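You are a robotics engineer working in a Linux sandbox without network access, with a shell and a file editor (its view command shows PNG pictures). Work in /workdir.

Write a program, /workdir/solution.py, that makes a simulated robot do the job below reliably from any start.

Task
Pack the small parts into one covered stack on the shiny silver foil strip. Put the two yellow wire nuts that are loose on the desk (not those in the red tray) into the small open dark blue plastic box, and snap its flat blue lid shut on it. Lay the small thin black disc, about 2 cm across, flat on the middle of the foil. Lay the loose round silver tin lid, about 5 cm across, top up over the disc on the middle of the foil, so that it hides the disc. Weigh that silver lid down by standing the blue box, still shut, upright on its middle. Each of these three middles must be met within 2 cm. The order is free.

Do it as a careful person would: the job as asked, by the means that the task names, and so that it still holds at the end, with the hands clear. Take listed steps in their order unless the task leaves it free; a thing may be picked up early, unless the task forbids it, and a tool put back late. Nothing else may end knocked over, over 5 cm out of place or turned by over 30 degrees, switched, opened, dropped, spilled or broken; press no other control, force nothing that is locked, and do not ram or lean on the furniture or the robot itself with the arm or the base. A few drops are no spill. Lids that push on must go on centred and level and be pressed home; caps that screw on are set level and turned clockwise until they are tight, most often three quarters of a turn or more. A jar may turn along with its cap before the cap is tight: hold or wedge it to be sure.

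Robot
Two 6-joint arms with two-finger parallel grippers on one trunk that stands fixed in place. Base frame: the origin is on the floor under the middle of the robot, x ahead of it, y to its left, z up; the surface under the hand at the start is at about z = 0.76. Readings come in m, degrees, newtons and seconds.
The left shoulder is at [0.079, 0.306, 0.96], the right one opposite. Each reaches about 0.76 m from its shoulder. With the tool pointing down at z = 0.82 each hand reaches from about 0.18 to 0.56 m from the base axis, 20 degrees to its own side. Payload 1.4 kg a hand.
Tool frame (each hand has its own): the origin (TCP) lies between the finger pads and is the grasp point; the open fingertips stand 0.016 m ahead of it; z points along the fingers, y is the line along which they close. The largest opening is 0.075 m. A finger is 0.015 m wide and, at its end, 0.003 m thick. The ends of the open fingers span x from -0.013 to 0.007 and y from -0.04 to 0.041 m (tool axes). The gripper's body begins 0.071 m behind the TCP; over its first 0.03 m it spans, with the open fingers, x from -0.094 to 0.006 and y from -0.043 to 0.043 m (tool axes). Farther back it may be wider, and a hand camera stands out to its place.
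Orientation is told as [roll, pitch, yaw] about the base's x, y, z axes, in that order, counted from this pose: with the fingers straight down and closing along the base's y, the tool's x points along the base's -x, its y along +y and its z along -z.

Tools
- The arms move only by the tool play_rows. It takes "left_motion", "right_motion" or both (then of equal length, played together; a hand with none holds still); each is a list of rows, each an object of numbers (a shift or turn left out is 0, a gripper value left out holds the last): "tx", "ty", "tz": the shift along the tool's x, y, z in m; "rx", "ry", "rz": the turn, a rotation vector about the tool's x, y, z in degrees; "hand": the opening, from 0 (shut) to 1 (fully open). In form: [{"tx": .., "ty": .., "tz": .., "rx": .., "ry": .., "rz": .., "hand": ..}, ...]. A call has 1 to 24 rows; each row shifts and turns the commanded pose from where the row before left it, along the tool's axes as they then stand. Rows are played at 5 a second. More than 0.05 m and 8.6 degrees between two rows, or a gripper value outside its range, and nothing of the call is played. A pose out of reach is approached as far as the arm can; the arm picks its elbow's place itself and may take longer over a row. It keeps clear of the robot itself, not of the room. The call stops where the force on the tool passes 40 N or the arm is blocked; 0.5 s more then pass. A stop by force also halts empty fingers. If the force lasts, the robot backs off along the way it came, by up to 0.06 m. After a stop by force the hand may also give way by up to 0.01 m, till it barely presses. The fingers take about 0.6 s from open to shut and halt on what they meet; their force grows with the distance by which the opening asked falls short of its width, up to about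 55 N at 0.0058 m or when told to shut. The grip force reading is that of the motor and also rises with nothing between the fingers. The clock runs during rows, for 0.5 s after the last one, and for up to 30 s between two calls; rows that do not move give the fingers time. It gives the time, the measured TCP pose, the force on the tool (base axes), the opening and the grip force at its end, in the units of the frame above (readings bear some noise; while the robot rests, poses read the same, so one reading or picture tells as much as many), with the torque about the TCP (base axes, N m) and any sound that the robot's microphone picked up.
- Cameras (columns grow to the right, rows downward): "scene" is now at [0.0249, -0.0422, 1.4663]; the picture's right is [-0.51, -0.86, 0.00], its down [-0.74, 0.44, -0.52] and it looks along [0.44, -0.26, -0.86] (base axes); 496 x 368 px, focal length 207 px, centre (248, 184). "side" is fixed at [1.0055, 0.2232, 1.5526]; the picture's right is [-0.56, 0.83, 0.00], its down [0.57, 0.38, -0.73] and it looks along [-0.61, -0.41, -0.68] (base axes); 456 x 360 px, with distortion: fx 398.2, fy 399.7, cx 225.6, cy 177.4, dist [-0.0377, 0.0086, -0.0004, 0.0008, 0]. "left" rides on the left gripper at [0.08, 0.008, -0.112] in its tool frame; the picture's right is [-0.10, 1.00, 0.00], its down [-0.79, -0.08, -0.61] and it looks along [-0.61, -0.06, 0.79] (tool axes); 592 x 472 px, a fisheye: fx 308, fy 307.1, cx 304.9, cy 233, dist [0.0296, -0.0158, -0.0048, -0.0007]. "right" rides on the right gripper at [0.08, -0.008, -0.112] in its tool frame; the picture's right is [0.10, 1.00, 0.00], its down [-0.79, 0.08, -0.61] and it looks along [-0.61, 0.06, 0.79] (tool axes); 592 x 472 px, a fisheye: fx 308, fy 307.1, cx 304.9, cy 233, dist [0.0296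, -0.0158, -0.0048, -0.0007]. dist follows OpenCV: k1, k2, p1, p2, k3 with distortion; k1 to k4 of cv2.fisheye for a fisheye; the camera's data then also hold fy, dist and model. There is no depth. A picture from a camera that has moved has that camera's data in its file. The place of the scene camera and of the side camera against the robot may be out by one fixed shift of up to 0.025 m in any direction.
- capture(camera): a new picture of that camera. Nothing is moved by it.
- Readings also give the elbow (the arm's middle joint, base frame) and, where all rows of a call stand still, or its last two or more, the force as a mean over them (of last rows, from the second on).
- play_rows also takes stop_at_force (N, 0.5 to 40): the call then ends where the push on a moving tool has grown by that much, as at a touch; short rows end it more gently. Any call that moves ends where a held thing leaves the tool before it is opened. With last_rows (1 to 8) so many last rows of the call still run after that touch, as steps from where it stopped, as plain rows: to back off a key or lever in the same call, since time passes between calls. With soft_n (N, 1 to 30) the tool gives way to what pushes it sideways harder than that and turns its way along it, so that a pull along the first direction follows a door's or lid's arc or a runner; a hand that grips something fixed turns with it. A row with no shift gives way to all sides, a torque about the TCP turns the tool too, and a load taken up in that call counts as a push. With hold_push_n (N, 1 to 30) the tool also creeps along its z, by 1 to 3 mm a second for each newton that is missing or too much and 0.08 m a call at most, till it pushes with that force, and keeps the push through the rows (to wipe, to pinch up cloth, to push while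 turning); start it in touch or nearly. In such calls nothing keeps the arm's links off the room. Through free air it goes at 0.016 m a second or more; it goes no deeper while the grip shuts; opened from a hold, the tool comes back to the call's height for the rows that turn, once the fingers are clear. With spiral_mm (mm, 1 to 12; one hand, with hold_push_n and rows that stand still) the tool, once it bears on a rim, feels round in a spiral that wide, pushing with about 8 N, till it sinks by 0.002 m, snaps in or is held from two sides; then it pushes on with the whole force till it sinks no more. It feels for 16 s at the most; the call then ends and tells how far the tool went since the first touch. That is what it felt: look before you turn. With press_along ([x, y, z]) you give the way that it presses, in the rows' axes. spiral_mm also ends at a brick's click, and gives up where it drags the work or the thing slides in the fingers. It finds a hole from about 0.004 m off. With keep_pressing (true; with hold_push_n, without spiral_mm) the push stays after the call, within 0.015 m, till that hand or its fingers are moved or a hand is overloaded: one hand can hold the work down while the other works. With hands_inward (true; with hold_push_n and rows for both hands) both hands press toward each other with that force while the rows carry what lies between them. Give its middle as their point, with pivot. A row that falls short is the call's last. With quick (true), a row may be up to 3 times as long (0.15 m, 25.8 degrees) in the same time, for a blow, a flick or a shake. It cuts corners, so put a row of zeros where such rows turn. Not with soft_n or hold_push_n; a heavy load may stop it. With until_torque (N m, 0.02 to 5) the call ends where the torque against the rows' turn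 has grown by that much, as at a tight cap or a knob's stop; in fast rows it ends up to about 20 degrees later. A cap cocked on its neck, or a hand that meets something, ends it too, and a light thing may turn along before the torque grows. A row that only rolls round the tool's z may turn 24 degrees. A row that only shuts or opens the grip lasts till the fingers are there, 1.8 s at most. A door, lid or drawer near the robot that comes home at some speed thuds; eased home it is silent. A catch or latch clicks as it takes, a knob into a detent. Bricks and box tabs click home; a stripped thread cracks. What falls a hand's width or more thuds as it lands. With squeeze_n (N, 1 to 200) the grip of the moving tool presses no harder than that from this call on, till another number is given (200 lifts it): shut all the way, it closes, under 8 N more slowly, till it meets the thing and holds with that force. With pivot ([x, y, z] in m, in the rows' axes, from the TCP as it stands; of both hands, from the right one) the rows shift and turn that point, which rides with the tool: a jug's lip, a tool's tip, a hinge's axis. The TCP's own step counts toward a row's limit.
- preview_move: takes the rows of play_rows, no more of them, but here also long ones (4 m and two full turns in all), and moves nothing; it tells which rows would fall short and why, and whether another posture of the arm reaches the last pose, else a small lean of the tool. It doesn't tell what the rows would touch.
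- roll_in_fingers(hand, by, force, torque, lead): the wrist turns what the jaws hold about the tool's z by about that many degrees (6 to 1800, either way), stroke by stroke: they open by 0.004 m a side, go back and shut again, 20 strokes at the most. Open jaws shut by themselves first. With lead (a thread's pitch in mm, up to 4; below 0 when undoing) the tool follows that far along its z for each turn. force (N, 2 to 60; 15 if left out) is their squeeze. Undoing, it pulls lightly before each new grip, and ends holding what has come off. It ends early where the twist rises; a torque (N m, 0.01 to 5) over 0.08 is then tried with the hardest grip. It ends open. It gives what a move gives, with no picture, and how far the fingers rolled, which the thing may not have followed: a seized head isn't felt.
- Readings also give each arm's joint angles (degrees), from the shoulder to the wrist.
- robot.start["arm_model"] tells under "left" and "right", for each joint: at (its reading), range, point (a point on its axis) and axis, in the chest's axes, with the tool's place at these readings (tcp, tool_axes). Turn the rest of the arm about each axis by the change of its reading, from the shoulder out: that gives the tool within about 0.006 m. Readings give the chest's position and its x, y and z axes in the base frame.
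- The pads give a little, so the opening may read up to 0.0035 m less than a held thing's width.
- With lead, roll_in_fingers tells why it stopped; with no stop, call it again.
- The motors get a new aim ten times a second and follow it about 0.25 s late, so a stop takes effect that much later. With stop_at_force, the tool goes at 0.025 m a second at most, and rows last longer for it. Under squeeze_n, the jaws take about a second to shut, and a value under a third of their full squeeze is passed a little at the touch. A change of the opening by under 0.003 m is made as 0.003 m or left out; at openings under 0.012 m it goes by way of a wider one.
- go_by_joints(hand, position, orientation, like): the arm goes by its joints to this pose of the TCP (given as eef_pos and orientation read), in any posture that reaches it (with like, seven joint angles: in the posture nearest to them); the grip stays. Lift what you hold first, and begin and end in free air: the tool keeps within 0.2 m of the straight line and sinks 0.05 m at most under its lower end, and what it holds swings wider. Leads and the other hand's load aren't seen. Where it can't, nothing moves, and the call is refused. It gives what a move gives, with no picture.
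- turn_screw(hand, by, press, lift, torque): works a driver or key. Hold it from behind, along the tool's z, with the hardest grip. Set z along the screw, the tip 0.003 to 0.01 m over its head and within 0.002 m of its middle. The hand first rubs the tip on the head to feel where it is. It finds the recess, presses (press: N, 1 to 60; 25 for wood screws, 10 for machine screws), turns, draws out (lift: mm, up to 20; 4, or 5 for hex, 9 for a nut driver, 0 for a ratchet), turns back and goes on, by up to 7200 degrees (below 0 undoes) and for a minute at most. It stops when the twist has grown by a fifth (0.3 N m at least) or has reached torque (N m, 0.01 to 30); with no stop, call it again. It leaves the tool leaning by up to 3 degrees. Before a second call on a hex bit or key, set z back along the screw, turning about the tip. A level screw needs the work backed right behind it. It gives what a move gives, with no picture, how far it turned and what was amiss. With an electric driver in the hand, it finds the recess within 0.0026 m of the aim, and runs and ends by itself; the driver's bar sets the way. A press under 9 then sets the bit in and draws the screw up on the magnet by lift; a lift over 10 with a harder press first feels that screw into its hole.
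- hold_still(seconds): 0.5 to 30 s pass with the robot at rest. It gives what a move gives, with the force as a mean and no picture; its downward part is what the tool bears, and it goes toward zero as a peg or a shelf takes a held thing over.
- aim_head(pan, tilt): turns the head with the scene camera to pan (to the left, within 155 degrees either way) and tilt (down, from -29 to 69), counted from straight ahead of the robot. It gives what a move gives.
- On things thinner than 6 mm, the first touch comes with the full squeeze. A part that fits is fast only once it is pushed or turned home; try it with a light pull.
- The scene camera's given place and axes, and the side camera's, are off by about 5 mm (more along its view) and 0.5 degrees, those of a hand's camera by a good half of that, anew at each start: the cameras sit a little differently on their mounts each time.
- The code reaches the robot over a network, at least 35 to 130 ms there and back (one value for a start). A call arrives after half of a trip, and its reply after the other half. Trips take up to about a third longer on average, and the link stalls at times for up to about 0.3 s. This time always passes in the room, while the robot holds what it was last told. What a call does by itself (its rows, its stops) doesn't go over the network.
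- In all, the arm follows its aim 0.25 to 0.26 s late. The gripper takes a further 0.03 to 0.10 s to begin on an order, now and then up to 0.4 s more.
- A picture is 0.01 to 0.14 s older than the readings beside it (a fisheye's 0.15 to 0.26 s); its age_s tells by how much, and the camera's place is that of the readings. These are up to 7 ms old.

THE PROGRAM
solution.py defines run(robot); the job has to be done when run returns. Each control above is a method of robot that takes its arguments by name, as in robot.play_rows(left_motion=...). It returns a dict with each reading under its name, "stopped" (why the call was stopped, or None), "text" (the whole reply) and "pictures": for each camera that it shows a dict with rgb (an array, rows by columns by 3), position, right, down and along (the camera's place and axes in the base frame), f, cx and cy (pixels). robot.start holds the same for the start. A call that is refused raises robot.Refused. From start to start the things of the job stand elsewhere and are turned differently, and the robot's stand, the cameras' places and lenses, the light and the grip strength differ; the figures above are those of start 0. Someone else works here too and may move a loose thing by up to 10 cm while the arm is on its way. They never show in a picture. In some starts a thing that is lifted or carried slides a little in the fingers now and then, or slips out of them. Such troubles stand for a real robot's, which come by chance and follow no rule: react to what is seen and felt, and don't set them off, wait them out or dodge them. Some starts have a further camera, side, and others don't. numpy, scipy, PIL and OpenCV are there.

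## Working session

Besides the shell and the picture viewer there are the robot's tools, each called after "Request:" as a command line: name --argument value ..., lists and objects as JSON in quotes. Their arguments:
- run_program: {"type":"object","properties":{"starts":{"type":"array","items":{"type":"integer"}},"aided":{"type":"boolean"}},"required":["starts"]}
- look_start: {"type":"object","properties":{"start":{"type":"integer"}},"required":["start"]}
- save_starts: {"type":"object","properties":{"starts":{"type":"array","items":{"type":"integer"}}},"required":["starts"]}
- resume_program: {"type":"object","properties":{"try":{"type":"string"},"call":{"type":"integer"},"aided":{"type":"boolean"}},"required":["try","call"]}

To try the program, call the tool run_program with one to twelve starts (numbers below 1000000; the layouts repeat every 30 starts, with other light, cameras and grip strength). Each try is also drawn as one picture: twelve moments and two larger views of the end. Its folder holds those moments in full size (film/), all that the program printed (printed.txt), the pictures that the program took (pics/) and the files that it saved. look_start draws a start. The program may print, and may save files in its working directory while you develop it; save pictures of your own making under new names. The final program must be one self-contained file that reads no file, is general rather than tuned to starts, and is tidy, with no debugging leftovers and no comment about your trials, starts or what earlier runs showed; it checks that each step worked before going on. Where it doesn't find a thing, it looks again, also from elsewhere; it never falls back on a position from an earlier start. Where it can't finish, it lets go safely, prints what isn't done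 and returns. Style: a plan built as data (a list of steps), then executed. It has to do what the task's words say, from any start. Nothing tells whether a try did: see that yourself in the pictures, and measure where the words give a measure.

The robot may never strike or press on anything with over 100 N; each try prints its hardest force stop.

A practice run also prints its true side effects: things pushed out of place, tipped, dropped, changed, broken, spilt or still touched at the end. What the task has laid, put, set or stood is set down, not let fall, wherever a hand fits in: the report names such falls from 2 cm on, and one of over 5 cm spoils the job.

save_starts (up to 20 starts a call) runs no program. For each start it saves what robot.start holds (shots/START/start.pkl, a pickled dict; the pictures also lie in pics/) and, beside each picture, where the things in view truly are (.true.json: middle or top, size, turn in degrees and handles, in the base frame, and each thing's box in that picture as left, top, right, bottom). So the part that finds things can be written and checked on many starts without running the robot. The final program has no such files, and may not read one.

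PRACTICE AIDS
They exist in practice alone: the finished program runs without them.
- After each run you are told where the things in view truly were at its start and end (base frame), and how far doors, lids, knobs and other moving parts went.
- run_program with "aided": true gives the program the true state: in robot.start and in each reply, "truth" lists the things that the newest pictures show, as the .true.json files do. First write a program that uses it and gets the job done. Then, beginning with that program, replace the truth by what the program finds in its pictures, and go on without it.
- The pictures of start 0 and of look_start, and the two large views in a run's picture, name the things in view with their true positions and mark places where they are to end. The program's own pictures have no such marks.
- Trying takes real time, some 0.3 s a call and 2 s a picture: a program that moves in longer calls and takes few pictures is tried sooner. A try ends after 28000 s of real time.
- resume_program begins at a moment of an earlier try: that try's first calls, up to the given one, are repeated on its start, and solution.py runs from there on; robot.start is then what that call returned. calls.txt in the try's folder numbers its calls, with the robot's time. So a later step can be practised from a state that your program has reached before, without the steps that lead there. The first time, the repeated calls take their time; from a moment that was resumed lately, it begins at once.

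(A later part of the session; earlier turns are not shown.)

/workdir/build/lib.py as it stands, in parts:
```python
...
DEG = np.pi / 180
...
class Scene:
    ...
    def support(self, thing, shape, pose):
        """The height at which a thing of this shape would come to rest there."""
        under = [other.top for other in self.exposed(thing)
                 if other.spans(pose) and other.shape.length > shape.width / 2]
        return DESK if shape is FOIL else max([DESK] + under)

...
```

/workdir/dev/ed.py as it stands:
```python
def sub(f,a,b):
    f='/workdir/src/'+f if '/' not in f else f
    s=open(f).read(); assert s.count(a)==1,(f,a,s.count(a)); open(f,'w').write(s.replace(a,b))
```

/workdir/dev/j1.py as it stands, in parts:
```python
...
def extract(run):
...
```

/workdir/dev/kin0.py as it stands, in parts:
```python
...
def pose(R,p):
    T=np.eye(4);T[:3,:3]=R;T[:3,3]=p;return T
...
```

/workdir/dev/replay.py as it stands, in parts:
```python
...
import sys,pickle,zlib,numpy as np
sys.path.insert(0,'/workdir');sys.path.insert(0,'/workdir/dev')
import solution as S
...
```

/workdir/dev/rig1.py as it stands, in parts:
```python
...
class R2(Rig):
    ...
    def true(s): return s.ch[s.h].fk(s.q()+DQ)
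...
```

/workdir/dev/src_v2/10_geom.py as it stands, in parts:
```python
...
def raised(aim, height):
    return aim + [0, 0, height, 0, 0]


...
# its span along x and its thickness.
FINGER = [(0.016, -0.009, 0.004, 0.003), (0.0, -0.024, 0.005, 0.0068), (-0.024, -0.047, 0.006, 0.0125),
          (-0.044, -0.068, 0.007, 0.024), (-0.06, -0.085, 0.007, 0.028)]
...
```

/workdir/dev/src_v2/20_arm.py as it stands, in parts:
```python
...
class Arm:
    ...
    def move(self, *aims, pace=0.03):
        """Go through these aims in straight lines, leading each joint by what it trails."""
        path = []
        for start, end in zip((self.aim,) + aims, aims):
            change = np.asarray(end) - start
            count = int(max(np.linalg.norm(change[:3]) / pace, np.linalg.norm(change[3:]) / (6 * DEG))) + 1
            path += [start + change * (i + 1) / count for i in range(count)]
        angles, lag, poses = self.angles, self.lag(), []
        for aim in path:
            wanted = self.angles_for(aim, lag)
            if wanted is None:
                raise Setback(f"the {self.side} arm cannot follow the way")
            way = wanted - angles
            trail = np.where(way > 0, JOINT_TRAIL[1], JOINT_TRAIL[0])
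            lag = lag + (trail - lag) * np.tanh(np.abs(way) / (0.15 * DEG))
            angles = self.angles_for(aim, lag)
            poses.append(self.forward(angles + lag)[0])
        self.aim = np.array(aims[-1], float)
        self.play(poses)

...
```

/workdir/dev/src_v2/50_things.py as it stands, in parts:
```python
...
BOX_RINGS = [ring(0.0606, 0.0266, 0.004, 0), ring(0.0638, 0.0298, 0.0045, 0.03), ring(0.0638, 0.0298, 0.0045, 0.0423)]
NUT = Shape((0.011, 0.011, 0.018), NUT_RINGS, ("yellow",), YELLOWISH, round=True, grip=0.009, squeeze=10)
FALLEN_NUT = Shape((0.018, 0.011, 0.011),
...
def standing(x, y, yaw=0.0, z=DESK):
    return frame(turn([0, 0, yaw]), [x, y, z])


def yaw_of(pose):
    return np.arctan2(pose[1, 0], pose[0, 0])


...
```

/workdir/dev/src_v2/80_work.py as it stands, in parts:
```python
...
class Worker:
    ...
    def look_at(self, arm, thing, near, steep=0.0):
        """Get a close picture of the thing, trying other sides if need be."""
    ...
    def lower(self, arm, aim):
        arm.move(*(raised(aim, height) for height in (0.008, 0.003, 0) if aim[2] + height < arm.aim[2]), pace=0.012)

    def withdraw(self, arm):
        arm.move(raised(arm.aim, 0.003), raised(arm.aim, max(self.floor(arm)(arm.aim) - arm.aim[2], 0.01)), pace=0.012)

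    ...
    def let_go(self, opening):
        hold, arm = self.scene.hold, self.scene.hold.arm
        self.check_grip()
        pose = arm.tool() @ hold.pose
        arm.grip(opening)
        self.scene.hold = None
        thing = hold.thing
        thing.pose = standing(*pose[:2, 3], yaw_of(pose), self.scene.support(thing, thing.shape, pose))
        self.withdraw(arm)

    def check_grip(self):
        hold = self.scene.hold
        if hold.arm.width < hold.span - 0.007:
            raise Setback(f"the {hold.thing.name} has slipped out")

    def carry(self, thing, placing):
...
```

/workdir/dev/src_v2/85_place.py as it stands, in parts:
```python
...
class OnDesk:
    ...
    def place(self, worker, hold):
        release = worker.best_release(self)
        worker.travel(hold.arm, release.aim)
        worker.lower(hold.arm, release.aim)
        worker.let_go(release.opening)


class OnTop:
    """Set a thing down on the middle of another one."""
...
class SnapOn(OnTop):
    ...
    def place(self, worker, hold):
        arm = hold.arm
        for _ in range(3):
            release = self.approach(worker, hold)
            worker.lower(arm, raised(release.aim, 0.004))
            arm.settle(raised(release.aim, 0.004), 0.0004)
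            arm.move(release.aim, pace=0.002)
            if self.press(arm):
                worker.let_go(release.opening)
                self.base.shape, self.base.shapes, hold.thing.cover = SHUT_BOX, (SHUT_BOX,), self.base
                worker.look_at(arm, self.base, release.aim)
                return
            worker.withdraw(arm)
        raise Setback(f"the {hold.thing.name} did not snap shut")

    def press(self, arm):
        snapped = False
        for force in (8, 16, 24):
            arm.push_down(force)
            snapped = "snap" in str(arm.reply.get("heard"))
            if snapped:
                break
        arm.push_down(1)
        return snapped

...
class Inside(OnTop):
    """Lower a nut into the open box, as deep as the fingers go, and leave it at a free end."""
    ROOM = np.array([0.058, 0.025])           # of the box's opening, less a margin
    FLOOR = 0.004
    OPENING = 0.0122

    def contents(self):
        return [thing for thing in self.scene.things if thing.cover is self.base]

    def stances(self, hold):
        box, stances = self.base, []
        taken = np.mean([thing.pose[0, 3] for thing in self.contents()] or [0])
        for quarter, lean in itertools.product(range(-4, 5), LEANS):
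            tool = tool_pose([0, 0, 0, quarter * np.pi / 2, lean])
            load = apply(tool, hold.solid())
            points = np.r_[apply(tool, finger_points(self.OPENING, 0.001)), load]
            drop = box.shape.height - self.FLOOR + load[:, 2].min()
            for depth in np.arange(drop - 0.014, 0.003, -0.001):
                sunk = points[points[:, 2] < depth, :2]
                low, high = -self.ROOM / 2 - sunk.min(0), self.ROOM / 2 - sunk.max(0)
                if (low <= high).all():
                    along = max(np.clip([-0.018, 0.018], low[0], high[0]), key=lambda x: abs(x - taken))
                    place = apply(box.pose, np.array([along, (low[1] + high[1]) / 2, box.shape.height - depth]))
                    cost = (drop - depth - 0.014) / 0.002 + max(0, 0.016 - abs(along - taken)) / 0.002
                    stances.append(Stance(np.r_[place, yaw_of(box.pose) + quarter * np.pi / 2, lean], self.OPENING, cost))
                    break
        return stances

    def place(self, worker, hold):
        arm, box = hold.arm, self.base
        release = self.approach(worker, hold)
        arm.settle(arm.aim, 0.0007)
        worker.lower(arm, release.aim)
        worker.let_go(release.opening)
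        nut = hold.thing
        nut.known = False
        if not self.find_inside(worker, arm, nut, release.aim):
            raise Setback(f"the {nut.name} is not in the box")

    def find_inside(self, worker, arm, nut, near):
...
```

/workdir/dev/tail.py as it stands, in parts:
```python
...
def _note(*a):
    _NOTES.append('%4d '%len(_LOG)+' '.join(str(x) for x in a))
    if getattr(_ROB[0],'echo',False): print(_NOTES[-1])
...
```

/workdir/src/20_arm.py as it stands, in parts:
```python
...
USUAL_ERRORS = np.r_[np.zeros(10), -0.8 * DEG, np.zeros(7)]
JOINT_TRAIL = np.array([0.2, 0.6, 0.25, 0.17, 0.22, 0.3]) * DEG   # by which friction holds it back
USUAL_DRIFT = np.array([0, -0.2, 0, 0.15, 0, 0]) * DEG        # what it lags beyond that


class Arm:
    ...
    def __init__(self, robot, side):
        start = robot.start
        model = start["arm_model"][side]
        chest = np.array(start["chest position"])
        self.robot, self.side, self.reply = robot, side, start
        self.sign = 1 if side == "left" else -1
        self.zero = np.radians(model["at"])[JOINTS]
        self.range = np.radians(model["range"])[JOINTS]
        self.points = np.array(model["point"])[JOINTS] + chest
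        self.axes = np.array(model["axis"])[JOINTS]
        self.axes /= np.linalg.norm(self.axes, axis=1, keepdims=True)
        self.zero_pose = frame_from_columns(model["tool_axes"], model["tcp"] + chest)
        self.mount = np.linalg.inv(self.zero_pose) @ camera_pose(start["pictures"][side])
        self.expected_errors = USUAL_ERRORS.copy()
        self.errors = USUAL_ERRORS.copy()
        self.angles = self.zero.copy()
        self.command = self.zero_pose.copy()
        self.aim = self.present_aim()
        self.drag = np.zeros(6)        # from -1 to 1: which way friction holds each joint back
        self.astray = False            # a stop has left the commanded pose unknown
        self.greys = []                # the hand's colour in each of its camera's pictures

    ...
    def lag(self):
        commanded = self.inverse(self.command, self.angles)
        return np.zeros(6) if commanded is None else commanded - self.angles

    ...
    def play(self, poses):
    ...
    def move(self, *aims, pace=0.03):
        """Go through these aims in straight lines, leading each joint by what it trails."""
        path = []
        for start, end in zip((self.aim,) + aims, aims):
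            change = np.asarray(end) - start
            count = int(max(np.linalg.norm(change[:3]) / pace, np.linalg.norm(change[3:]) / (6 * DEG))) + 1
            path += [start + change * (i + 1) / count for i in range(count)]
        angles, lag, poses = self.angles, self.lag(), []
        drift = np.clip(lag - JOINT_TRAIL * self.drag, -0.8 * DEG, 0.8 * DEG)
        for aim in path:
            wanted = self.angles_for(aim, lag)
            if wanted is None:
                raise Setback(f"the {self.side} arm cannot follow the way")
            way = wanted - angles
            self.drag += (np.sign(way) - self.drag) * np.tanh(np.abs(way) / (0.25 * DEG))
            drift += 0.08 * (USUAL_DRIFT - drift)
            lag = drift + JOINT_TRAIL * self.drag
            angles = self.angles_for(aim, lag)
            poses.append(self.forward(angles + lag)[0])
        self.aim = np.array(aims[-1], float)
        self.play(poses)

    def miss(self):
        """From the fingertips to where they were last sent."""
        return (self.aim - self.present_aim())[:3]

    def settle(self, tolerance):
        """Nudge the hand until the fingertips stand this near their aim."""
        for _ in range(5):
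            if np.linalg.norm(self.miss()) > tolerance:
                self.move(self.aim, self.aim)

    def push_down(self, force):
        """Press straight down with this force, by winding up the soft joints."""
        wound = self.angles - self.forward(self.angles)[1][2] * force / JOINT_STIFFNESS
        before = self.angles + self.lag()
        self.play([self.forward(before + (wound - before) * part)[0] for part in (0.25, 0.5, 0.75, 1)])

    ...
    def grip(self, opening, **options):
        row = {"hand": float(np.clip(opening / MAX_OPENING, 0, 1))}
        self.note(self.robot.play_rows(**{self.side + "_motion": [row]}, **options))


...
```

```bash
cd /workdir; cat > dev/j7.py <<'EOF'
from j1 import *
np.set_printoptions(precision=2,suppress=True,linewidth=220)
start,log=pickle.loads(zlib.decompress(open('runs/016_start0/log.z','rb').read()))
print(start['arm_model']['right']['range'])
d=[x for x in extract('runs/016_start0') if x['side']=='right']
print(d[-1]['path']/D)
for x in d[9:34]:
    p=x['path'];print(x['i'],x['rows'],'cmd',(p[-1]-p[0])/D,'mv',(x['q']-x['q0'])/D,'lag',(p[-1]-x['q'])/D)
EOF
python3 dev/j7.py
```

```text
[[-148.0, 173.0], [-88.0, 118.0], [0.0, 0.0], [2.0, 175.0], [-88.0, 88.0], [2.0, 178.0], [-118.0, 118.0]]
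[[  4.1    6.01 121.05  53.84  89.87 -23.38]
 [  8.79   8.4  117.55  55.    90.12 -16.17]
 [ 12.31  10.75 113.85  56.35  89.97  -9.45]
 [ 15.52  13.29 109.8   57.83  89.85  -3.03]
 [ 18.46  16.03 105.39  59.48  89.75   3.12]
 [ 21.15  18.95 100.61  61.32  89.67   9.01]
 [ 23.6   22.06  95.43  63.37  89.6   14.67]
 [ 25.86  25.38  89.79  65.66  89.54  20.13]
 [ 27.92  28.95  83.61  68.25  89.49  25.4 ]
 [ 29.83  32.82  76.76  71.2   89.45  30.52]
 [ 31.59  37.12  69.01  74.63  89.41  35.48]
 [ 33.22  42.03  59.95  78.75  89.38  40.32]
 [ 34.74  48.05  48.58  84.08  89.35  45.05]
 [ 36.16  57.1   30.97  92.61  89.32  49.67]]
9 11 cmd [-29.53   2.9  -15.74  13.67   0.78 -61.22] mv [-29.41   2.23 -15.43  13.29   0.41 -61.01] lag [-0.06  0.57 -0.59  0.47  0.04 -0.33]
10 5 cmd [  0.73  -1.72  11.36 -10.43  -0.05   0.04] mv [ 0.44 -0.48 10.5  -9.72 -0.06 -0.06] lag [ 0.22 -0.66  0.27 -0.23  0.05 -0.24]
11 2 cmd [ 0.03 -0.19  1.26 -1.39  0.05  0.18] mv [ 0.03  0.02  0.64 -0.77  0.02 -0.07] lag [ 0.22 -0.87  0.89 -0.86  0.08  0.01]
12 2 cmd [-0.01 -0.17  0.52 -0.53  0.03  0.43] mv [-0.02 -0.22  0.99 -0.96  0.04  0.08] lag [ 0.23 -0.82  0.43 -0.43  0.08  0.36]
13 2 cmd [ 0.01  0.45 -0.84  0.66 -0.06  0.17] mv [ 0.01  0.13 -0.21  0.18 -0.02  0.  ] lag [ 0.24 -0.5  -0.21  0.06  0.04  0.53]
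14 2 cmd [ 0.01 -0.11 -0.18  0.22 -0.03  0.11] mv [-0.01  0.02 -0.17  0.25 -0.02  0.39] lag [ 0.26 -0.62 -0.21  0.02  0.03  0.25]
15 2 cmd [ 0.02  0.05  1.08 -1.04  0.02 -0.78] mv [-0.   -0.01  0.15 -0.55 -0.02 -0.3 ] lag [ 0.29 -0.56  0.71 -0.47  0.07 -0.23]
16 0 cmd [0. 0. 0. 0. 0. 0.] mv [ 0.   -0.03  0.05 -0.02 -0.    0.  ] lag [ 0.28 -0.53  0.66 -0.45  0.07 -0.23]
17 3 cmd [ 6.55 -5.61 -2.48  7.82 -0.12 -8.14] mv [ 6.6  -5.29 -1.39  7.01 -0.01 -8.1 ] lag [ 0.23 -0.85 -0.42  0.37 -0.05 -0.26]
18 5 cmd [-0.23  1.28  9.29 -9.39 -0.14  0.32] mv [-0.09 -0.04  8.79 -8.86 -0.19  0.11] lag [ 0.1   0.47  0.08 -0.17  0.01 -0.05]
19 2 cmd [-0.12  0.63  0.87 -1.22  0.3   0.06] mv [-0.03  0.74  0.93 -1.07  0.07 -0.03] lag [ 0.01  0.35  0.02 -0.32  0.24  0.04]
20 2 cmd [-0.22 -1.28 -0.21 -0.13  0.17  0.18] mv [-0.14 -0.14  0.08 -0.33  0.02  0.06] lag [-0.08 -0.79 -0.26 -0.12  0.38  0.16]
21 2 cmd [-0.03 -0.31 -0.3   0.39  0.1   0.06] mv [ 0.02 -0.63 -0.33  0.07  0.25  0.22] lag [-0.12 -0.47 -0.22  0.2   0.23  0.01]
22 2 cmd [-0.13  1.5   0.4   0.19 -0.42 -0.5 ] mv [-0.01  0.13  0.09  0.17 -0.02 -0.21] lag [-0.24  0.9   0.09  0.21 -0.17 -0.29]
23 2 cmd [-0.16  0.43  0.75 -0.94 -0.36 -0.04] mv [-0.18  0.78  0.47 -0.56 -0.24 -0.08] lag [-0.21  0.54  0.36 -0.17 -0.29 -0.25]
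24 0 cmd [0. 0. 0. 0. 0. 0.] mv [ 0.   -0.02  0.06 -0.04 -0.    0.  ] lag [-0.22  0.57  0.3  -0.13 -0.29 -0.25]
25 10 cmd [ 31.81 -25.5   24.49  -0.45  -0.35  33.03] mv [ 31.3  -24.27  24.18  -0.51  -0.58  32.1 ] lag [ 0.29 -0.66  0.61 -0.07 -0.06  0.67]
26 5 cmd [ 0.2   3.28  7.31 -9.69  0.59  0.34] mv [ 0.3   2.    7.49 -9.27  0.32  0.89] lag [ 0.2   0.63  0.43 -0.49  0.21  0.12]
27 2 cmd [-0.21  0.43  0.65 -1.21 -0.02 -1.03] mv [-0.15  0.7   0.4  -1.09  0.   -0.85] lag [ 0.14  0.36  0.69 -0.62  0.18 -0.07]
28 2 cmd [ 0.06 -1.16  0.22 -0.11 -0.04  0.91] mv [-0.02 -0.12  0.73 -0.4  -0.04  0.38] lag [ 0.22 -0.68  0.17 -0.33  0.18  0.47]
29 2 cmd [ 0.13 -0.33 -0.91  0.48  0.03  0.03] mv [ 0.23 -0.39 -0.3   0.16  0.13  0.23] lag [ 0.11 -0.63 -0.44 -0.01  0.07  0.26]
30 2 cmd [-0.61  1.01 -0.13  0.12 -0.34 -0.59] mv [-0.27  0.03 -0.44  0.27 -0.02 -0.17] lag [-0.23  0.35 -0.13 -0.17 -0.24 -0.16]
31 2 cmd [-0.24  0.71  1.19 -1.07 -0.27 -0.14] mv [-0.25  0.69  0.61 -0.88 -0.29 -0.16] lag [-0.21  0.38  0.46 -0.35 -0.22 -0.15]
32 0 cmd [0. 0. 0. 0. 0. 0.] mv [-0.01  0.02 -0.   -0.02  0.   -0.01] lag [-0.2   0.36  0.46 -0.33 -0.22 -0.14]
33 5 cmd [ -9.27   7.96 -23.78  15.69   0.48  18.21] mv [ -9.28   7.89 -23.01  15.32   0.17  17.82] lag [-0.19  0.43 -0.31  0.04  0.08  0.26]
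```

```bash
cd /workdir; cat > dev/j8.py <<'EOF'
from j1 import *
from scipy.optimize import least_squares
np.set_printoptions(precision=2,suppress=True,linewidth=220)
for run,sel in (('015_start0',lambda x:x['rows']==2 and np.abs(x['path'][-1]-x['path'][0]).max()<0.2*D),('016_start0',lambda x:x['rows']==2)):
    d=[x for x in extract('runs/'+run) if x['side']=='right' and x['i']>1][:-1]
    use=np.array([sel(x) for x in d]);lag=np.array([x['path'][-1]-x['q'] for x in d])/D
    def pred(p,j):
        s=0;out=[]
        for x in d:
            for dc in np.diff(x['path'][:,j])/D:
                sg=np.sign(dc);s=sg-(sg-s)*np.exp(-abs(dc)/abs(p[1])) if p[3]>0 else np.clip(s+dc/abs(p[1]),-1,1)
            out.append(p[0]*s+p[2])
        return np.array(out)
    res=[]
    for j in range(6):
        best=[]
        for kind in (1,-1):
            r=least_squares(lambda p:(pred(np.r_[p,kind],j)-lag[:,j])[use],[0.3,0.3,0]);best.append((r.fun.std(),r.x,kind))
        b=min(best,key=lambda b:b[0]);e=lag[:,j]-pred(np.r_[b[1],b[2]],j);res.append(e)
        pair=use[1:]&use[:-1]
        print(run,j,[(round(b[0],3),b[1]) for b in best],'ac %.2f'%np.corrcoef(e[1:][pair],e[:-1][pair])[0,1])
    res=np.array(res).T
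    print(np.corrcoef(res[use].T))
    C=np.array([x['J']@e*D for x,e in zip(d,res)])*np.r_[[1e3]*3,[1/D]*3]
    print('cart sd',C[use].std(0),'ac',[round(np.corrcoef(C[1:,k][pair],C[:-1,k][pair])[0,1],2) for k in range(6)]);print(np.corrcoef(C[use].T))
    if run[2]=='6':
        step=np.array([x['J']@(x['path'][-1]-x['path'][0]) for x in d])*np.r_[[1e3]*3,[1/D]*3]
        print('corr w step',[round(np.corrcoef(C[use,k],step[use,k])[0,1],2) for k in range(6)])
        print('corr diff w step',[round(np.corrcoef(np.diff(C[:,k])[pair],step[1:,k][pair])[0,1],2) for k in range(6)])
EOF
python3 dev/j8.py
```

```text
015_start0 0 [(np.float64(0.095), array([0.21, 0.37, 0.1 ])), (np.float64(0.094), array([0.2 , 0.37, 0.09]))] ac 0.57
015_start0 1 [(np.float64(0.174), array([ 0.63,  0.59, -0.07])), (np.float64(0.171), array([ 0.59,  0.56, -0.08]))] ac 0.70
015_start0 2 [(np.float64(0.213), array([ 0.15,  0.15, -0.11])), (np.float64(0.214), array([ 0.15,  0.15, -0.12]))] ac 0.80
015_start0 3 [(np.float64(0.159), array([0.19, 0.42, 0.04])), (np.float64(0.161), array([0.18, 0.32, 0.03]))] ac 0.47
015_start0 4 [(np.float64(0.117), array([0.37, 0.48, 0.02])), (np.float64(0.119), array([0.34, 0.44, 0.01]))] ac 0.41
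015_start0 5 [(np.float64(0.132), array([0.33, 0.42, 0.07])), (np.float64(0.131), array([0.31, 0.38, 0.06]))] ac 0.34
[[ 1.    0.28 -0.49  0.31  0.47  0.39]
 [ 0.28  1.   -0.61  0.4  -0.25  0.1 ]
 [-0.49 -0.61  1.   -0.45  0.05 -0.27]
 [ 0.31  0.4  -0.45  1.    0.11  0.1 ]
 [ 0.47 -0.25  0.05  0.11  1.    0.28]
 [ 0.39  0.1  -0.27  0.1   0.28  1.  ]]
cart sd [0.82 0.78 0.76 0.14 0.2  0.13] ac [np.float64(0.58), np.float64(0.82), np.float64(0.66), np.float64(0.34), np.float64(0.45), np.float64(0.36)]
[[ 1.    0.65  0.53  0.51 -0.73 -0.07]
 [ 0.65  1.    0.27  0.41 -0.33  0.07]
 [ 0.53  0.27  1.    0.21 -0.75 -0.05]
 [ 0.51  0.41  0.21  1.   -0.37 -0.11]
 [-0.73 -0.33 -0.75 -0.37  1.    0.07]
 [-0.07  0.07 -0.05 -0.11  0.07  1.  ]]
016_start0 0 [(np.float64(0.075), array([0.32, 0.45, 0.01])), (np.float64(0.064), array([0.22, 0.36, 0.  ]))] ac -0.08
016_start0 1 [(np.float64(0.213), array([ 0.84,  0.9 , -0.21])), (np.float64(0.174), array([ 0.63,  0.66, -0.14]))] ac 0.44
016_start0 2 [(np.float64(0.195), array([ 0.36,  0.32, -0.06])), (np.float64(0.196), array([ 0.31,  0.27, -0.04]))] ac 0.31
016_start0 3 [(np.float64(0.172), array([ 0.28,  0.35, -0.02])), (np.float64(0.173), array([ 0.22,  0.22, -0.05]))] ac 0.33
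016_start0 4 [(np.float64(0.127), array([0.38, 0.42, 0.02])), (np.float64(0.128), array([0.22, 0.24, 0.02]))] ac 0.67
016_start0 5 [(np.float64(0.11), array([ 0.35,  0.42, -0.02])), (np.float64(0.116), array([ 0.24,  0.34, -0.02]))] ac 0.32
[[ 1.   -0.03  0.06 -0.08  0.33  0.36]
 [-0.03  1.   -0.36  0.34 -0.06 -0.11]
 [ 0.06 -0.36  1.   -0.78  0.18  0.14]
 [-0.08  0.34 -0.78  1.   -0.08 -0.24]
 [ 0.33 -0.06  0.18 -0.08  1.    0.12]
 [ 0.36 -0.11  0.14 -0.24  0.12  1.  ]]
cart sd [0.54 0.55 0.96 0.15 0.18 0.11] ac [np.float64(0.27), np.float64(0.57), np.float64(0.27), np.float64(0.63), np.float64(0.31), np.float64(0.3)]
[[ 1.    0.34  0.51  0.38 -0.64 -0.1 ]
 [ 0.34  1.    0.37  0.68 -0.22 -0.09]
 [ 0.51  0.37  1.    0.49 -0.62 -0.02]
 [ 0.38  0.68  0.49  1.   -0.3  -0.15]
 [-0.64 -0.22 -0.62 -0.3   1.    0.11]
 [-0.1  -0.09 -0.02 -0.15  0.11  1.  ]]
corr w step [np.float64(0.26), np.float64(-0.01), np.float64(0.09), np.float64(0.1), np.float64(0.28), np.float64(0.12)]
corr diff w step [np.float64(-0.27), np.float64(-0.29), np.float64(-0.33), np.float64(-0.25), np.float64(-0.42), np.float64(-0.28)]
```

```bash
cd /workdir; cat > /tmp/e.py <<'EOF'
import sys;sys.path.insert(0,'/workdir/dev')
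from ed import sub
sub('20_arm.py','[0.2, 0.6, 0.25, 0.17, 0.22, 0.3]','[0.2, 0.6, 0.28, 0.2, 0.24, 0.28]')
sub('20_arm.py','''USUAL_DRIFT = np.array([0, -0.2, 0, 0.15, 0, 0]) * DEG        # what it lags beyond that
''','')
sub('20_arm.py','''        self.astray = False ''','''        self.drift = np.zeros(6)       # what each joint has lately lagged beyond that
        self.astray = False ''')
sub('20_arm.py','''        drift = np.clip(lag - JOINT_TRAIL * self.drag, -0.8 * DEG, 0.8 * DEG)
''','')
sub('20_arm.py','''(0.25 * DEG))
            drift += 0.08 * (USUAL_DRIFT - drift)
            lag = drift + JOINT_TRAIL * self.drag
''','''(0.15 * DEG))
            lag = self.drift + JOINT_TRAIL * self.drag
''')
sub('20_arm.py','''        self.play(poses)

    def miss''','''        self.play(poses)
        self.drift += 0.3 * np.clip(self.lag() - lag, -0.4 * DEG, 0.4 * DEG)

    def miss''')
sub('10_geom.py','(0.0, -0.024, 0.005, 0.0068)','(0.0, -0.024, 0.005, 0.008)')
sub('50_things.py','round=True, grip=0.009, squeeze=10','round=True, grip=0.010, squeeze=10')
sub('80_work.py','''        thing.pose = standing(*pose[:2, 3], yaw_of(pose), self.scene.support(thing, thing.shape, pose))
        self.withdraw(arm)
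''','''        thing.pose = standing(*pose[:2, 3], yaw_of(pose), self.scene.support(thing, thing.shape, pose))

    def set_down(self, release):
        arm = self.scene.hold.arm
        self.lower(arm, raised(release.aim, -0.001))
        self.let_go(release.opening)
        self.withdraw(arm)
''')
sub('80_work.py','''        arm.move(*(raised(aim, height) for height in (0.008, 0.003, 0) if aim[2] + height < arm.aim[2]), pace=0.012)
''','''        arm.move(*(raised(aim, height) for height in (0.008, 0.003) if aim[2] + height < arm.aim[2]), aim, pace=0.012)
''')
sub('85_place.py','''        worker.lower(hold.arm, release.aim)
        worker.let_go(release.opening)


class OnTop''','''        worker.set_down(release)


class OnTop''')
sub('85_place.py','''        worker.lower(hold.arm, release.aim)
        worker.let_go(release.opening)
        worker.look_at(hold.arm, hold.thing''','''        worker.set_down(release)
        worker.look_at(hold.arm, hold.thing''')
sub('85_place.py','''            worker.lower(arm, raised(release.aim, 0.004))
            arm.settle(raised(release.aim, 0.004), 0.0004)
            arm.move(release.aim, pace=0.002)
            if self.press(arm):
                worker.let_go(release.opening)
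''','''            self.seat(worker, arm, release.aim)
            if self.press(arm):
                worker.let_go(release.opening)
                worker.withdraw(arm)
''')
sub('85_place.py','''    def press(self, arm):''','''    def seat(self, worker, arm, aim):
        """Lay the lid on the rim, again and again until it lies true."""
        for _ in range(6):
            arm.move(raised(aim, 0.005), raised(aim, 0.004), pace=0.012)
            arm.move(raised(aim, 0.001), aim)
            _note("seat", arm.miss() * 1e3)
            if np.linalg.norm(arm.miss()[:2]) < 0.0008:
                break

    def press(self, arm):''')
sub('85_place.py','np.arange(drop - 0.014, 0.003, -0.001)','np.arange(drop - self.FALL, 0.003, -0.001)')
sub('85_place.py','(drop - depth - 0.014)','(drop - depth - self.FALL)')
sub('85_place.py','''    OPENING = 0.0122
''','''    OPENING = 0.0122
    FALL = 0.017                              # the fingers go no deeper than leaves the nut this far to fall
''')
sub('85_place.py','''        arm.settle(arm.aim, 0.0007)
        worker.lower(arm, release.aim)
        worker.let_go(release.opening)
''','''        worker.lower(arm, release.aim)
        worker.let_go(release.opening)
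        arm.grip(0)
        if arm.width > 0.004:
            arm.grip(release.opening)
        worker.withdraw(arm)
''')
s=open('/workdir/src/20_arm.py').read()
a=s.index('    def settle(');b=s.index('    def push_down')
open('/workdir/src/20_arm.py','w').write(s[:a]+s[b:])
EOF
python3 /tmp/e.py; sed -i "/^_wrap(Arm,'settle'/d" dev/tail.py; ./mk.sh dev/tail.py
```

```text
1665 solution.py
```

Request:
run_program --starts '[0,2,3]' --aided true

```text
start 0: the program ran to its end; ended at 528 s after 331 calls; force stops 0; side effects: none; picture: runs/017_start0/film.png
truly, at the start (base frame, m): yellow wire nut middle [0.392, 0.072, 0.769], turned -41.0 degrees; blue pill box middle [0.376, -0.158, 0.781], turned -135.0 degrees; yellow wire nut middle [0.291, -0.127, 0.769], turned -74.0 degrees; lens cap middle [0.326, -0.078, 0.763], turned -115.0 degrees; antistatic bag middle [0.208, -0.123, 0.767], its own corners [[0.245, -0.056, 0.761], [0.144, -0.163, 0.76], [0.171, -0.188, 0.771], [0.271, -0.083, 0.774]], 100% lying open; wide screw tin lid middle [0.29, -0.021, 0.765], turned -135.0 degrees; blue pill box lid middle [0.24, -0.212, 0.763], turned -135.0 degrees; extension cord middle [0.314, -0.408, 0.766]; screw bag middle [0.413, -0.287, 0.765], its own corners [[0.37, -0.264, 0.765], [0.389, -0.33, 0.764], [0.453, -0.31, 0.765], [0.434, -0.246, 0.766]], 100% lying open; mounting screw middle [0.41, -0.3, 0.762], turned -27.0 degrees; mounting screw middle [0.413, -0.29, 0.763], turned -32.0 degrees; mounting screw middle [0.417, -0.28, 0.763], turned -39.0 degrees; long screwdriver middle [0.427, -0.385, 0.771], turned 22.0 degrees; clamp strap middle [0.467, -0.313, 0.785], slid to 0.0001 (shut 0.002, open 0.0); white dimmer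 knob middle [0.508, -0.259, 0.814], turned to -0.0 degrees (shut 0.0, open 300.0); wire stripper middle [0.421, -0.422, 0.765], turned 23.0 degrees
truly, at the end (base frame, m): yellow wire nut middle [0.368, -0.162, 0.769], turned -32.0 degrees; blue pill box middle [0.377, -0.151, 0.781], turned -135.0 degrees; yellow wire nut middle [0.385, -0.135, 0.773], turned -149.0 degrees; lens cap middle [0.209, -0.123, 0.763], turned 128.0 degrees; antistatic bag middle [0.174, -0.109, 0.767], its own corners [[0.17, -0.032, 0.761], [0.139, -0.177, 0.76], [0.176, -0.184, 0.771], [0.206, -0.042, 0.774]], 100% lying open; wide screw tin lid middle [0.282, -0.16, 0.765], turned -166.0 degrees; blue pill box lid middle [0.377, -0.151, 0.805], turned -135.0 degrees; screw bag middle [0.413, -0.287, 0.765], its own corners [[0.37, -0.264, 0.765], [0.389, -0.33, 0.764], [0.453, -0.31, 0.765], [0.434, -0.246, 0.766]], 100% lying open; loyalty card middle [0.522, -0.148, 0.76], turned -146.0 degrees; white dimmer knob middle [0.508, -0.259, 0.814], turned to -0.0 degrees (shut 0.0, open 300.0); second plate screw middle [0.533, -0.226, 0.806], turned to 1080.0 degrees (shut 1080.0, open 0.0); white dimmer middle [0.508, -0.259, 0.793], turned -127.0 degrees; white metal box middle [0.503, -0.265, 0.78], turned -127.0 degrees; clamp strap middle [0.467, -0.313, 0.785], slid to 0.0001 (shut 0.002, open 0.0); plastic vial middle [0.616, -0.109, 0.764], turned -131.0 degrees; wide screw tin middle [0.456, 0.238, 0.779], turned 149.0 degrees
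truly, parts that move: clamp strap slides from 2 (shut) to 0 (open) mm: 0.1 at the start, 0.1 to 0.1 on the way, 0.1 at the end; white dimmer knob turns from 0 (shut) to 300 (open) degrees: -0 at the start, -0 to -0 on the way, -0 at the end; wire stripper handle turns from 0 (shut) to 18 (open) degrees: 0 at the start, 0 to 0 on the way, 0 at the end; spinner wheel turns from 0 (shut) to 360 (open) degrees: -0 at the start, -0 to -0 on the way, -0 at the end; second plate screw turns from 1080 (shut) to 0 (open) degrees: 1080 at the start, 1080 to 1080 on the way, 1080 at the end; first plate screw turns from 1080 (shut) to 0 (open) degrees: 1080 at the start, 1080 to 1080 on the way, 1080 at the end; near clamp screw turns from 720 (shut) to 0 (open) degrees: 0 at the start, 0 to 0 on the way, 0 at the end; far clamp screw turns from 720 (shut) to 0 (open) degrees: 0 at the start, 0 to 0 on the way, 0 at the end
Setback: the fingers missed the black disc
Setback: the foil is not where it was
Setback: the foil was not found
CRASH ~~~~~~~~^^^^^^^
  File "solution.py", line 245, in play
    self.note(self.robot.play_rows(**{self.side + "_motion": self.rows_through(part)}))
              ~~~~~~~~~~~~~~~~~~~~^^^^^^^^^^^^^^^^^^^^^^^^^^^^^^^^^^^^^^^^^^^^^^^^^^^^
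  File "solution.py", line 1614, in g
    if len(_LOG)>_CAP: raise KeyboardInterrupt('cap')
                       ^^^^^^^^^^^^^^^^^^^^^^^^^^^^^^
KeyboardInterrupt: cap

start 2: the program ran to its end; ended at 486 s after 331 calls; force stops 0; side effects: foil bag was pushed out of place; picture: runs/017_start2/film.png
truly, at the start (base frame, m): yellow wire nut middle [0.378, 0.223, 0.769], turned 170.0 degrees; blue pill box middle [0.328, -0.029, 0.781], turned -90.0 degrees; yellow wire nut middle [0.308, 0.09, 0.769], turned -122.0 degrees; lens cap middle [0.253, 0.14, 0.763], turned -18.0 degrees; antistatic bag middle [0.234, -0.14, 0.767], its own corners [[0.213, -0.066, 0.761], [0.217, -0.214, 0.76], [0.254, -0.212, 0.771], [0.25, -0.067, 0.774]], 100% lying open; wide screw tin lid middle [0.22, -0.01, 0.765], turned -90.0 degrees; blue pill box lid middle [0.32, -0.18, 0.763], turned -90.0 degrees; black patch cable middle [0.433, 0.291, 0.763]; loyalty card middle [0.474, 0.064, 0.76], turned -101.0 degrees; desk display middle [0.516, 0.245, 0.81], turned -34.0 degrees; plastic vial middle [0.513, 0.158, 0.764], turned -86.0 degrees; screw bag middle [0.495, -0.111, 0.765], its own corners [[0.448, -0.125, 0.765], [0.509, -0.158, 0.764], [0.54, -0.099, 0.765], [0.481, -0.067, 0.766]], 100% lying open; white dimmer knob middle [0.542, -0.024, 0.814], turned to -0.0 degrees (shut 0.0, open 300.0); white dimmer middle [0.542, -0.024, 0.793], turned -82.0 degrees; narrow screw tin lid middle [0.25, 0.45, 0.793], turned -90.0 degrees; white metal box middle [0.543, -0.032, 0.78], turned -82.0 degrees
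truly, at the end (base frame, m): yellow wire nut middle [0.324, -0.046, 0.773], turned -175.0 degrees; blue pill box middle [0.327, -0.03, 0.781], turned -90.0 degrees; yellow wire nut middle [0.325, -0.014, 0.773], turned -77.0 degrees; lens cap middle [0.204, -0.147, 0.763], turned -2.0 degrees; antistatic bag middle [0.176, -0.166, 0.767], its own corners [[0.126, -0.107, 0.761], [0.191, -0.241, 0.76], [0.224, -0.223, 0.771], [0.16, -0.093, 0.774]], 100% lying open; wide screw tin lid middle [0.399, -0.001, 0.765], turned -60.0 degrees; narrow screw tin lid middle [0.25, 0.45, 0.793], turned -90.0 degrees; narrow screw tin middle [0.25, 0.45, 0.777], turned -90.0 degrees; wide screw tin middle [0.353, 0.463, 0.779], turned -48.0 degrees; black patch cable middle [0.433, 0.291, 0.763]; extension cord middle [0.47, -0.403, 0.764]; patch cable plug middle [0.441, 0.525, 0.763], turned 165.0 degrees; extension cord middle [0.51, -0.266, 0.766]; desk display middle [0.516, 0.245, 0.81], turned -34.0 degrees; extension cord socket middle [0.542, -0.494, 0.772], turned 20.0 degrees; long screwdriver middle [0.574, -0.17, 0.771], turned 67.0 degrees
truly, parts that move: white dimmer knob turns from 0 (shut) to 300 (open) degrees: -0 at the start, -0 to -0 on the way, -0 at the end; clamp strap slides from 2 (shut) to 0 (open) mm: 0.1 at the start, 0.1 to 0.1 on the way, 0.1 at the end; second plate screw turns from 1080 (shut) to 0 (open) degrees: 1080 at the start, 1080 to 1080 on the way, 1080 at the end; near clamp screw turns from 720 (shut) to 0 (open) degrees: 0 at the start, 0 to 0 on the way, 0 at the end; first plate screw turns from 1080 (shut) to 0 (open) degrees: 1080 at the start, 1080 to 1080 on the way, 1080 at the end
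Setback: the foil is not where it was
CRASH ^
  File "solution.py", line 285, in may_reach
    text = self.robot.preview_move(**{self.side + "_motion": self.rows_through(poses)})["text"]
           ~~~~~~~~~~~~~~~~~~~~~~~^^^^^^^^^^^^^^^^^^^^^^^^^^^^^^^^^^^^^^^^^^^^^^^^^^^^^
  File "solution.py", line 1614, in g
    if len(_LOG)>_CAP: raise KeyboardInterrupt('cap')
                       ^^^^^^^^^^^^^^^^^^^^^^^^^^^^^^
KeyboardInterrupt: cap

start 3: the program ran to its end; ended at 456 s after 302 calls; force stops 0; side effects: foil bag was pushed out of place; picture: runs/017_start3/film.png
truly, at the start (base frame, m): yellow wire nut middle [0.31, 0.19, 0.769], turned 159.0 degrees; blue pill box middle [0.357, -0.072, 0.781], turned -90.0 degrees; yellow wire nut middle [0.354, 0.078, 0.769], turned -69.0 degrees; lens cap middle [0.297, 0.119, 0.763], turned 17.0 degrees; antistatic bag middle [0.234, -0.14, 0.767], its own corners [[0.213, -0.066, 0.761], [0.217, -0.214, 0.76], [0.254, -0.212, 0.771], [0.25, -0.067, 0.774]], 100% lying open; wide screw tin lid middle [0.22, -0.01, 0.765], turned -90.0 degrees; blue pill box lid middle [0.32, -0.18, 0.763], turned -90.0 degrees; screw bag middle [0.495, -0.111, 0.765], its own corners [[0.448, -0.125, 0.765], [0.509, -0.158, 0.764], [0.54, -0.099, 0.765], [0.481, -0.067, 0.766]], 100% lying open; white dimmer knob middle [0.542, -0.024, 0.814], turned to -0.0 degrees (shut 0.0, open 300.0); white dimmer middle [0.542, -0.024, 0.793], turned -82.0 degrees; extension cord middle [0.51, -0.266, 0.766]; white metal box middle [0.543, -0.032, 0.78], turned -82.0 degrees; long screwdriver middle [0.574, -0.17, 0.771], turned 67.0 degrees; loyalty card middle [0.474, 0.064, 0.76], turned -101.0 degrees;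 black patch cable middle [0.433, 0.291, 0.763]; wire stripper middle [0.596, -0.201, 0.765], turned 68.0 degrees
truly, at the end (base frame, m): yellow wire nut middle [0.343, -0.051, 0.769], turned 20.0 degrees; blue pill box middle [0.348, -0.034, 0.781], turned -95.0 degrees; yellow wire nut middle [0.345, -0.024, 0.773], turned -48.0 degrees; lens cap middle [0.239, -0.099, 0.763], turned -30.0 degrees; antistatic bag middle [0.179, -0.151, 0.767], its own corners [[0.137, -0.087, 0.761], [0.185, -0.227, 0.76], [0.22, -0.214, 0.771], [0.172, -0.077, 0.774]], 100% lying open; wide screw tin lid middle [0.22, -0.01, 0.765], turned -90.0 degrees; narrow screw tin lid middle [0.25, 0.45, 0.793], turned -90.0 degrees; narrow screw tin middle [0.25, 0.45, 0.777], turned -90.0 degrees; wide screw tin middle [0.332, 0.43, 0.779], turned 104.0 degrees; black patch cable middle [0.433, 0.291, 0.763]; extension cord middle [0.47, -0.403, 0.764]; patch cable plug middle [0.441, 0.525, 0.763], turned 165.0 degrees; desk display middle [0.516, 0.245, 0.81], turned -34.0 degrees; extension cord middle [0.51, -0.266, 0.766]; extension cord socket middle [0.542, -0.494, 0.772], turned 20.0 degrees; long screwdriver middle [0.574, -0.17, 0.771], turned 67.0 degrees
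truly, parts that move: white dimmer knob turns from 0 (shut) to 300 (open) degrees: -0 at the start, -0 to -0 on the way, -0 at the end; clamp strap slides from 2 (shut) to 0 (open) mm: 0.1 at the start, 0.1 to 0.1 on the way, 0.1 at the end; second plate screw turns from 1080 (shut) to 0 (open) degrees: 1080 at the start, 1080 to 1080 on the way, 1080 at the end; near clamp screw turns from 720 (shut) to 0 (open) degrees: 0 at the start, 0 to 0 on the way, 0 at the end; first plate screw turns from 1080 (shut) to 0 (open) degrees: 1080 at the start, 1080 to 1080 on the way, 1080 at the end
Setback: the fingers missed the black disc
Setback: the left arm has no way there
Setback: the right arm was stopped: out of reach
Setback: the right arm was stopped: out of reach
Setback: the right arm was stopped: out of reach
not done black disc
```

```bash
cd /workdir; grep -v "truth\|mine\|search" runs/017_start0/notes.txt | cut -c1-190 | sed -n 1,90p
```

```text
  70 plate edge 0.169
  70 stock [('blue box', '[375 -159]'), ('blue lid', '[238 -211]'), ('tin lid', '[289 -21]'), ('black disc', '[325 -78]'), ('first wire nut', '[392 72]'), ('second wire nut', '[290 -127]'), 
  71 grip 0.031 -> 0.0312
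  73 PLAN first wire nut Inside ('right', '[392 72 770][150 0]', 0.011, 0.6)
  77 look right [392 72 820][150 0] slack [0.2 -0.2 -0.3] [0.00 -0.04 -0.06] lid:0.98 disc:0.95 first:0.96 second:0.96
  79 lowered err [-0.4 -0.2 2.1] [0.02 -0.01] F [0.2, -2.1, 1.7]
  80 grip 0 -> 0.0086
  80 release [363 -168 787][-45 12] 1.7
  85 look right [396 -180 820][-45 12] slack [-0.3 0.0 0.1] [-0.02 0.03 0.02] box:0.89
  85 release [363 -168 787][-45 12] 1.7
  87 lowered err [0.2 -0.3 0.2] [-0.07 -0.09] F [0.6, 0.6, 1.7]
  88 grip 0.0122 -> 0.0125
  89 grip 0 -> 0.0
  94 look right [431 -215 884][-45 0] slack [-0.2 -0.2 -0.3] [-0.02 0.01 -0.08] box:0.86
  94 yellow 175.75
  95 grip 0.031 -> 0.0309
  97 PLAN second wire nut Inside ('right', '[290 -127 770][30 0]', 0.011, 0.0)
 100 look right [290 -127 820][30 0] slack [-0.1 0.1 -0.2] [-0.04 0.00 0.00] box:0.83 lid:0.88 lid:0.87 second:0.98 foil:0.94
 102 lowered err [-0.3 -0.3 0.2] [-0.08 -0.18] F [0.2, -0.1, 2.0]
 103 grip 0 -> 0.0073
 103 release [382 -141 791][-46 0] 0.4
 107 look right [394 -177 825][-46 0] slack [-0.3 -0.2 -0.2] [-0.02 0.04 -0.02] box:0.82 lid:0.9
 107 release [382 -141 791][-46 0] 0.4
 109 lowered err [-0.5 1.9 9.8] [0.04 -0.51] F [-0.5, -1.4, 7.4]
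 110 grip 0.0122 -> 0.0122
 111 grip 0 -> 0.0
 116 look right [429 -213 884][-46 0] slack [-0.2 -0.0 -0.0] [0.01 -0.02 -0.06] box:0.76
 116 yellow 284.25
 117 grip 0.052 -> 0.052
 119 PLAN blue lid SnapOn ('right', '[239 -211 760][45 0]', 0.032, 0.1)
 122 look right [239 -211 820][45 0] slack [-0.1 0.1 -0.0] [-0.00 0.01 -0.01] lid:0.77 disc:0.9
 124 lowered err [-0.4 -0.0 -1.0] [0.02 -0.22] F [0.4, -0.3, 3.1]
 125 grip 0 -> 0.0315
 125 release [375 -152 801][45 -0] 0.1
 129 look right [361 -98 813][105 -0] slack [-0.1 0.0 -0.1] [-0.03 0.02 -0.03] box:0.74 foil:0.87
 129 release [375 -152 801][44 -0] 0.1
 132 seat [-0.98951271  0.82700199 -1.298642  ]
 134 seat [-0.05205486  1.31648019 -1.02304253]
 136 seat [ 0.04069959 -1.10045191 -1.29806133]
 138 seat [-0.53350438 -0.55940365 -1.5045669 ]
 139 push 8 [0.48 0.45 0.51] [-4.1, -1.6, 6.5] None
 140 !! play_rows None snap
 140 push 16 [0.18 0.71 -1.38] [-1.4, -0.1, 15.6] snap
 141 push 1 [-0.38 1.79 0.39] [2.4, 0.6, 1.8] None
 142 grip 0.04 -> 0.0403
 146 look right [375 -151 820][44 -0] slack [-0.2 -0.1 -0.3] [-0.06 0.04 -0.05] box:0.8 lid:0.9 disc:0.94 foil:0.88
 148 PLAN black disc OnTop ('right', '[325 -78 760][90 0]', 0.022, 0.3)
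 151 look right [325 -78 820][90 0] slack [-0.2 0.1 -0.0] [-0.01 -0.03 0.01] box:0.77 disc:0.94 foil:0.84
 153 lowered err [0.1 -0.5 0.9] [-0.08 0.06] F [2.0, 1.4, 0.6]
 154 grip 0 -> 0.0
 155 grip 0.042 -> 0.0424
 155 RECOVER <run_path>.Setback: the fingers missed the black disc
 157 grip 0.075 -> 0.0749
 160 look right [353 -68 870][20 0] slack [-0.1 0.0 -0.2] [0.04 0.04 -0.03] box:0.87 lid:0.97
 163 look right [330 -59 870][75 0] slack [-0.2 -0.2 -0.2] [-0.00 0.02 -0.02] box:0.93 lid:0.97 foil:0.83
 166 look right [341 -90 870][-35 0] slack [-0.7 0.2 0.1] [-0.00 0.07 0.03] box:0.88 lid:0.96 foil:0.86
 167 grip 0.042 -> 0.0421
 169 PLAN black disc OnTop ('right', '[315 -155 760][135 0]', 0.022, 1.6)
 173 look right [315 -155 820][135 0] slack [-0.2 0.5 -0.4] [0.07 -0.03 0.02] box:0.76 disc:0.96 foil:0.82
 175 lowered err [-0.7 -0.8 -0.0] [-0.01 0.02] F [-2.3, -0.8, 2.6]
 176 grip 0 -> 0.0208
 176 release [210 -123 762][30 0] 0.1
 181 look right [257 -151 772][-30 0] slack [-0.0 0.2 0.1] [0.05 -0.02 0.02] lid:0.77 foil:0.75
 181 release [210 -120 762][15 0] 0.2
 183 lowered err [-1.1 -1.1 -0.5] [0.34 -0.38] F [-0.2, -0.8, 1.4]
 184 grip 0.03 -> 0.0299
 188 look right [237 -114 820][15 0] slack [-0.2 0.3 -0.3] [0.01 0.02 0.06] disc:0.96 foil:0.03?
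 189 grip 0.071 -> 0.071
 191 PLAN tin lid OnTop ('right', '[290 -20 762][45 0]', 0.051, 0.0)
 194 look right [290 -20 820][45 0] slack [-0.0 -0.0 -0.2] [-0.01 -0.02 -0.02] box:0.83 lid:0.92
 196 lowered err [0.2 0.8 1.5] [0.03 -0.00] F [0.3, 0.6, 2.2]
 197 grip 0 -> 0.0491
 197 release [208 -121 764][15 -0] 0.2
 201 look right [262 -135 784][-15 -0] slack [-0.1 -0.1 0.1] [-0.02 -0.01 0.03] disc:0.79 foil:0.03?
 201 RECOVER <run_path>.Setback: the foil is not where it was
 201 release [279 -160 762][15 -0] 0.1
 203 lowered err [-0.2 0.4 0.5] [-0.10 0.17] F [-0.4, 0.1, 4.0]
 204 grip 0.059 -> 0.0593
 207 grip 0.075 -> 0.0749
 211 look right [247 -108 870][24 0] slack [-0.0 0.1 -0.1] [0.05 -0.00 -0.03] lid:0.97 disc:0.87
 214 look right [224 -101 870][79 0] slack [-0.1 -0.3 0.3] [0.04 0.02 0.00] box:0.81 lid:0.98 disc:0.96
 217 look right [237 -131 870][-31 0] slack [-0.1 -0.0 0.1] [0.02 -0.04 0.00] box:0.93 lid:0.97 disc:0.83
 220 look right [302 -84 870][24 0] slack [0.3 -0.1 -0.1] [0.03 -0.01 -0.05] box:0.91 lid:0.97 disc:0.89
 223 look right [183 -137 870][24 0] slack [0.2 0.2 0.0] [0.06 -0.02 0.04] disc:0.98
 226 look right [270 -120 900][0 0] slack [-0.3 0.3 0.0] [-0.00 0.02 0.18] box:0.95 lid:0.97 disc:0.81
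 229 look right [340 -150 950][0 0] slack [-0.3 -0.1 -0.3] [-0.01 0.00 0.06] box:0.93 lid:0.97
 232 look right [280 -200 950][0 0] slack [-0.4 0.3 0.2] [0.03 -0.03 0.05] box:0.94 lid:0.99 disc:0.95
 235 look right [235 -40 930][0 0] slack [0.1 -0.2 0.4] [0.04 -0.05 -0.07] lid:0.99 disc:0.81
 238 look right [370 20 920][35 12] slack [0.2 -0.4 -0.1] [-0.03 -0.01 -0.03] 
 241 look right [310 -20 890][90 0] slack [0.0 0.0 -0.1] [-0.04 -0.03 -0.08] disc:0.94
```

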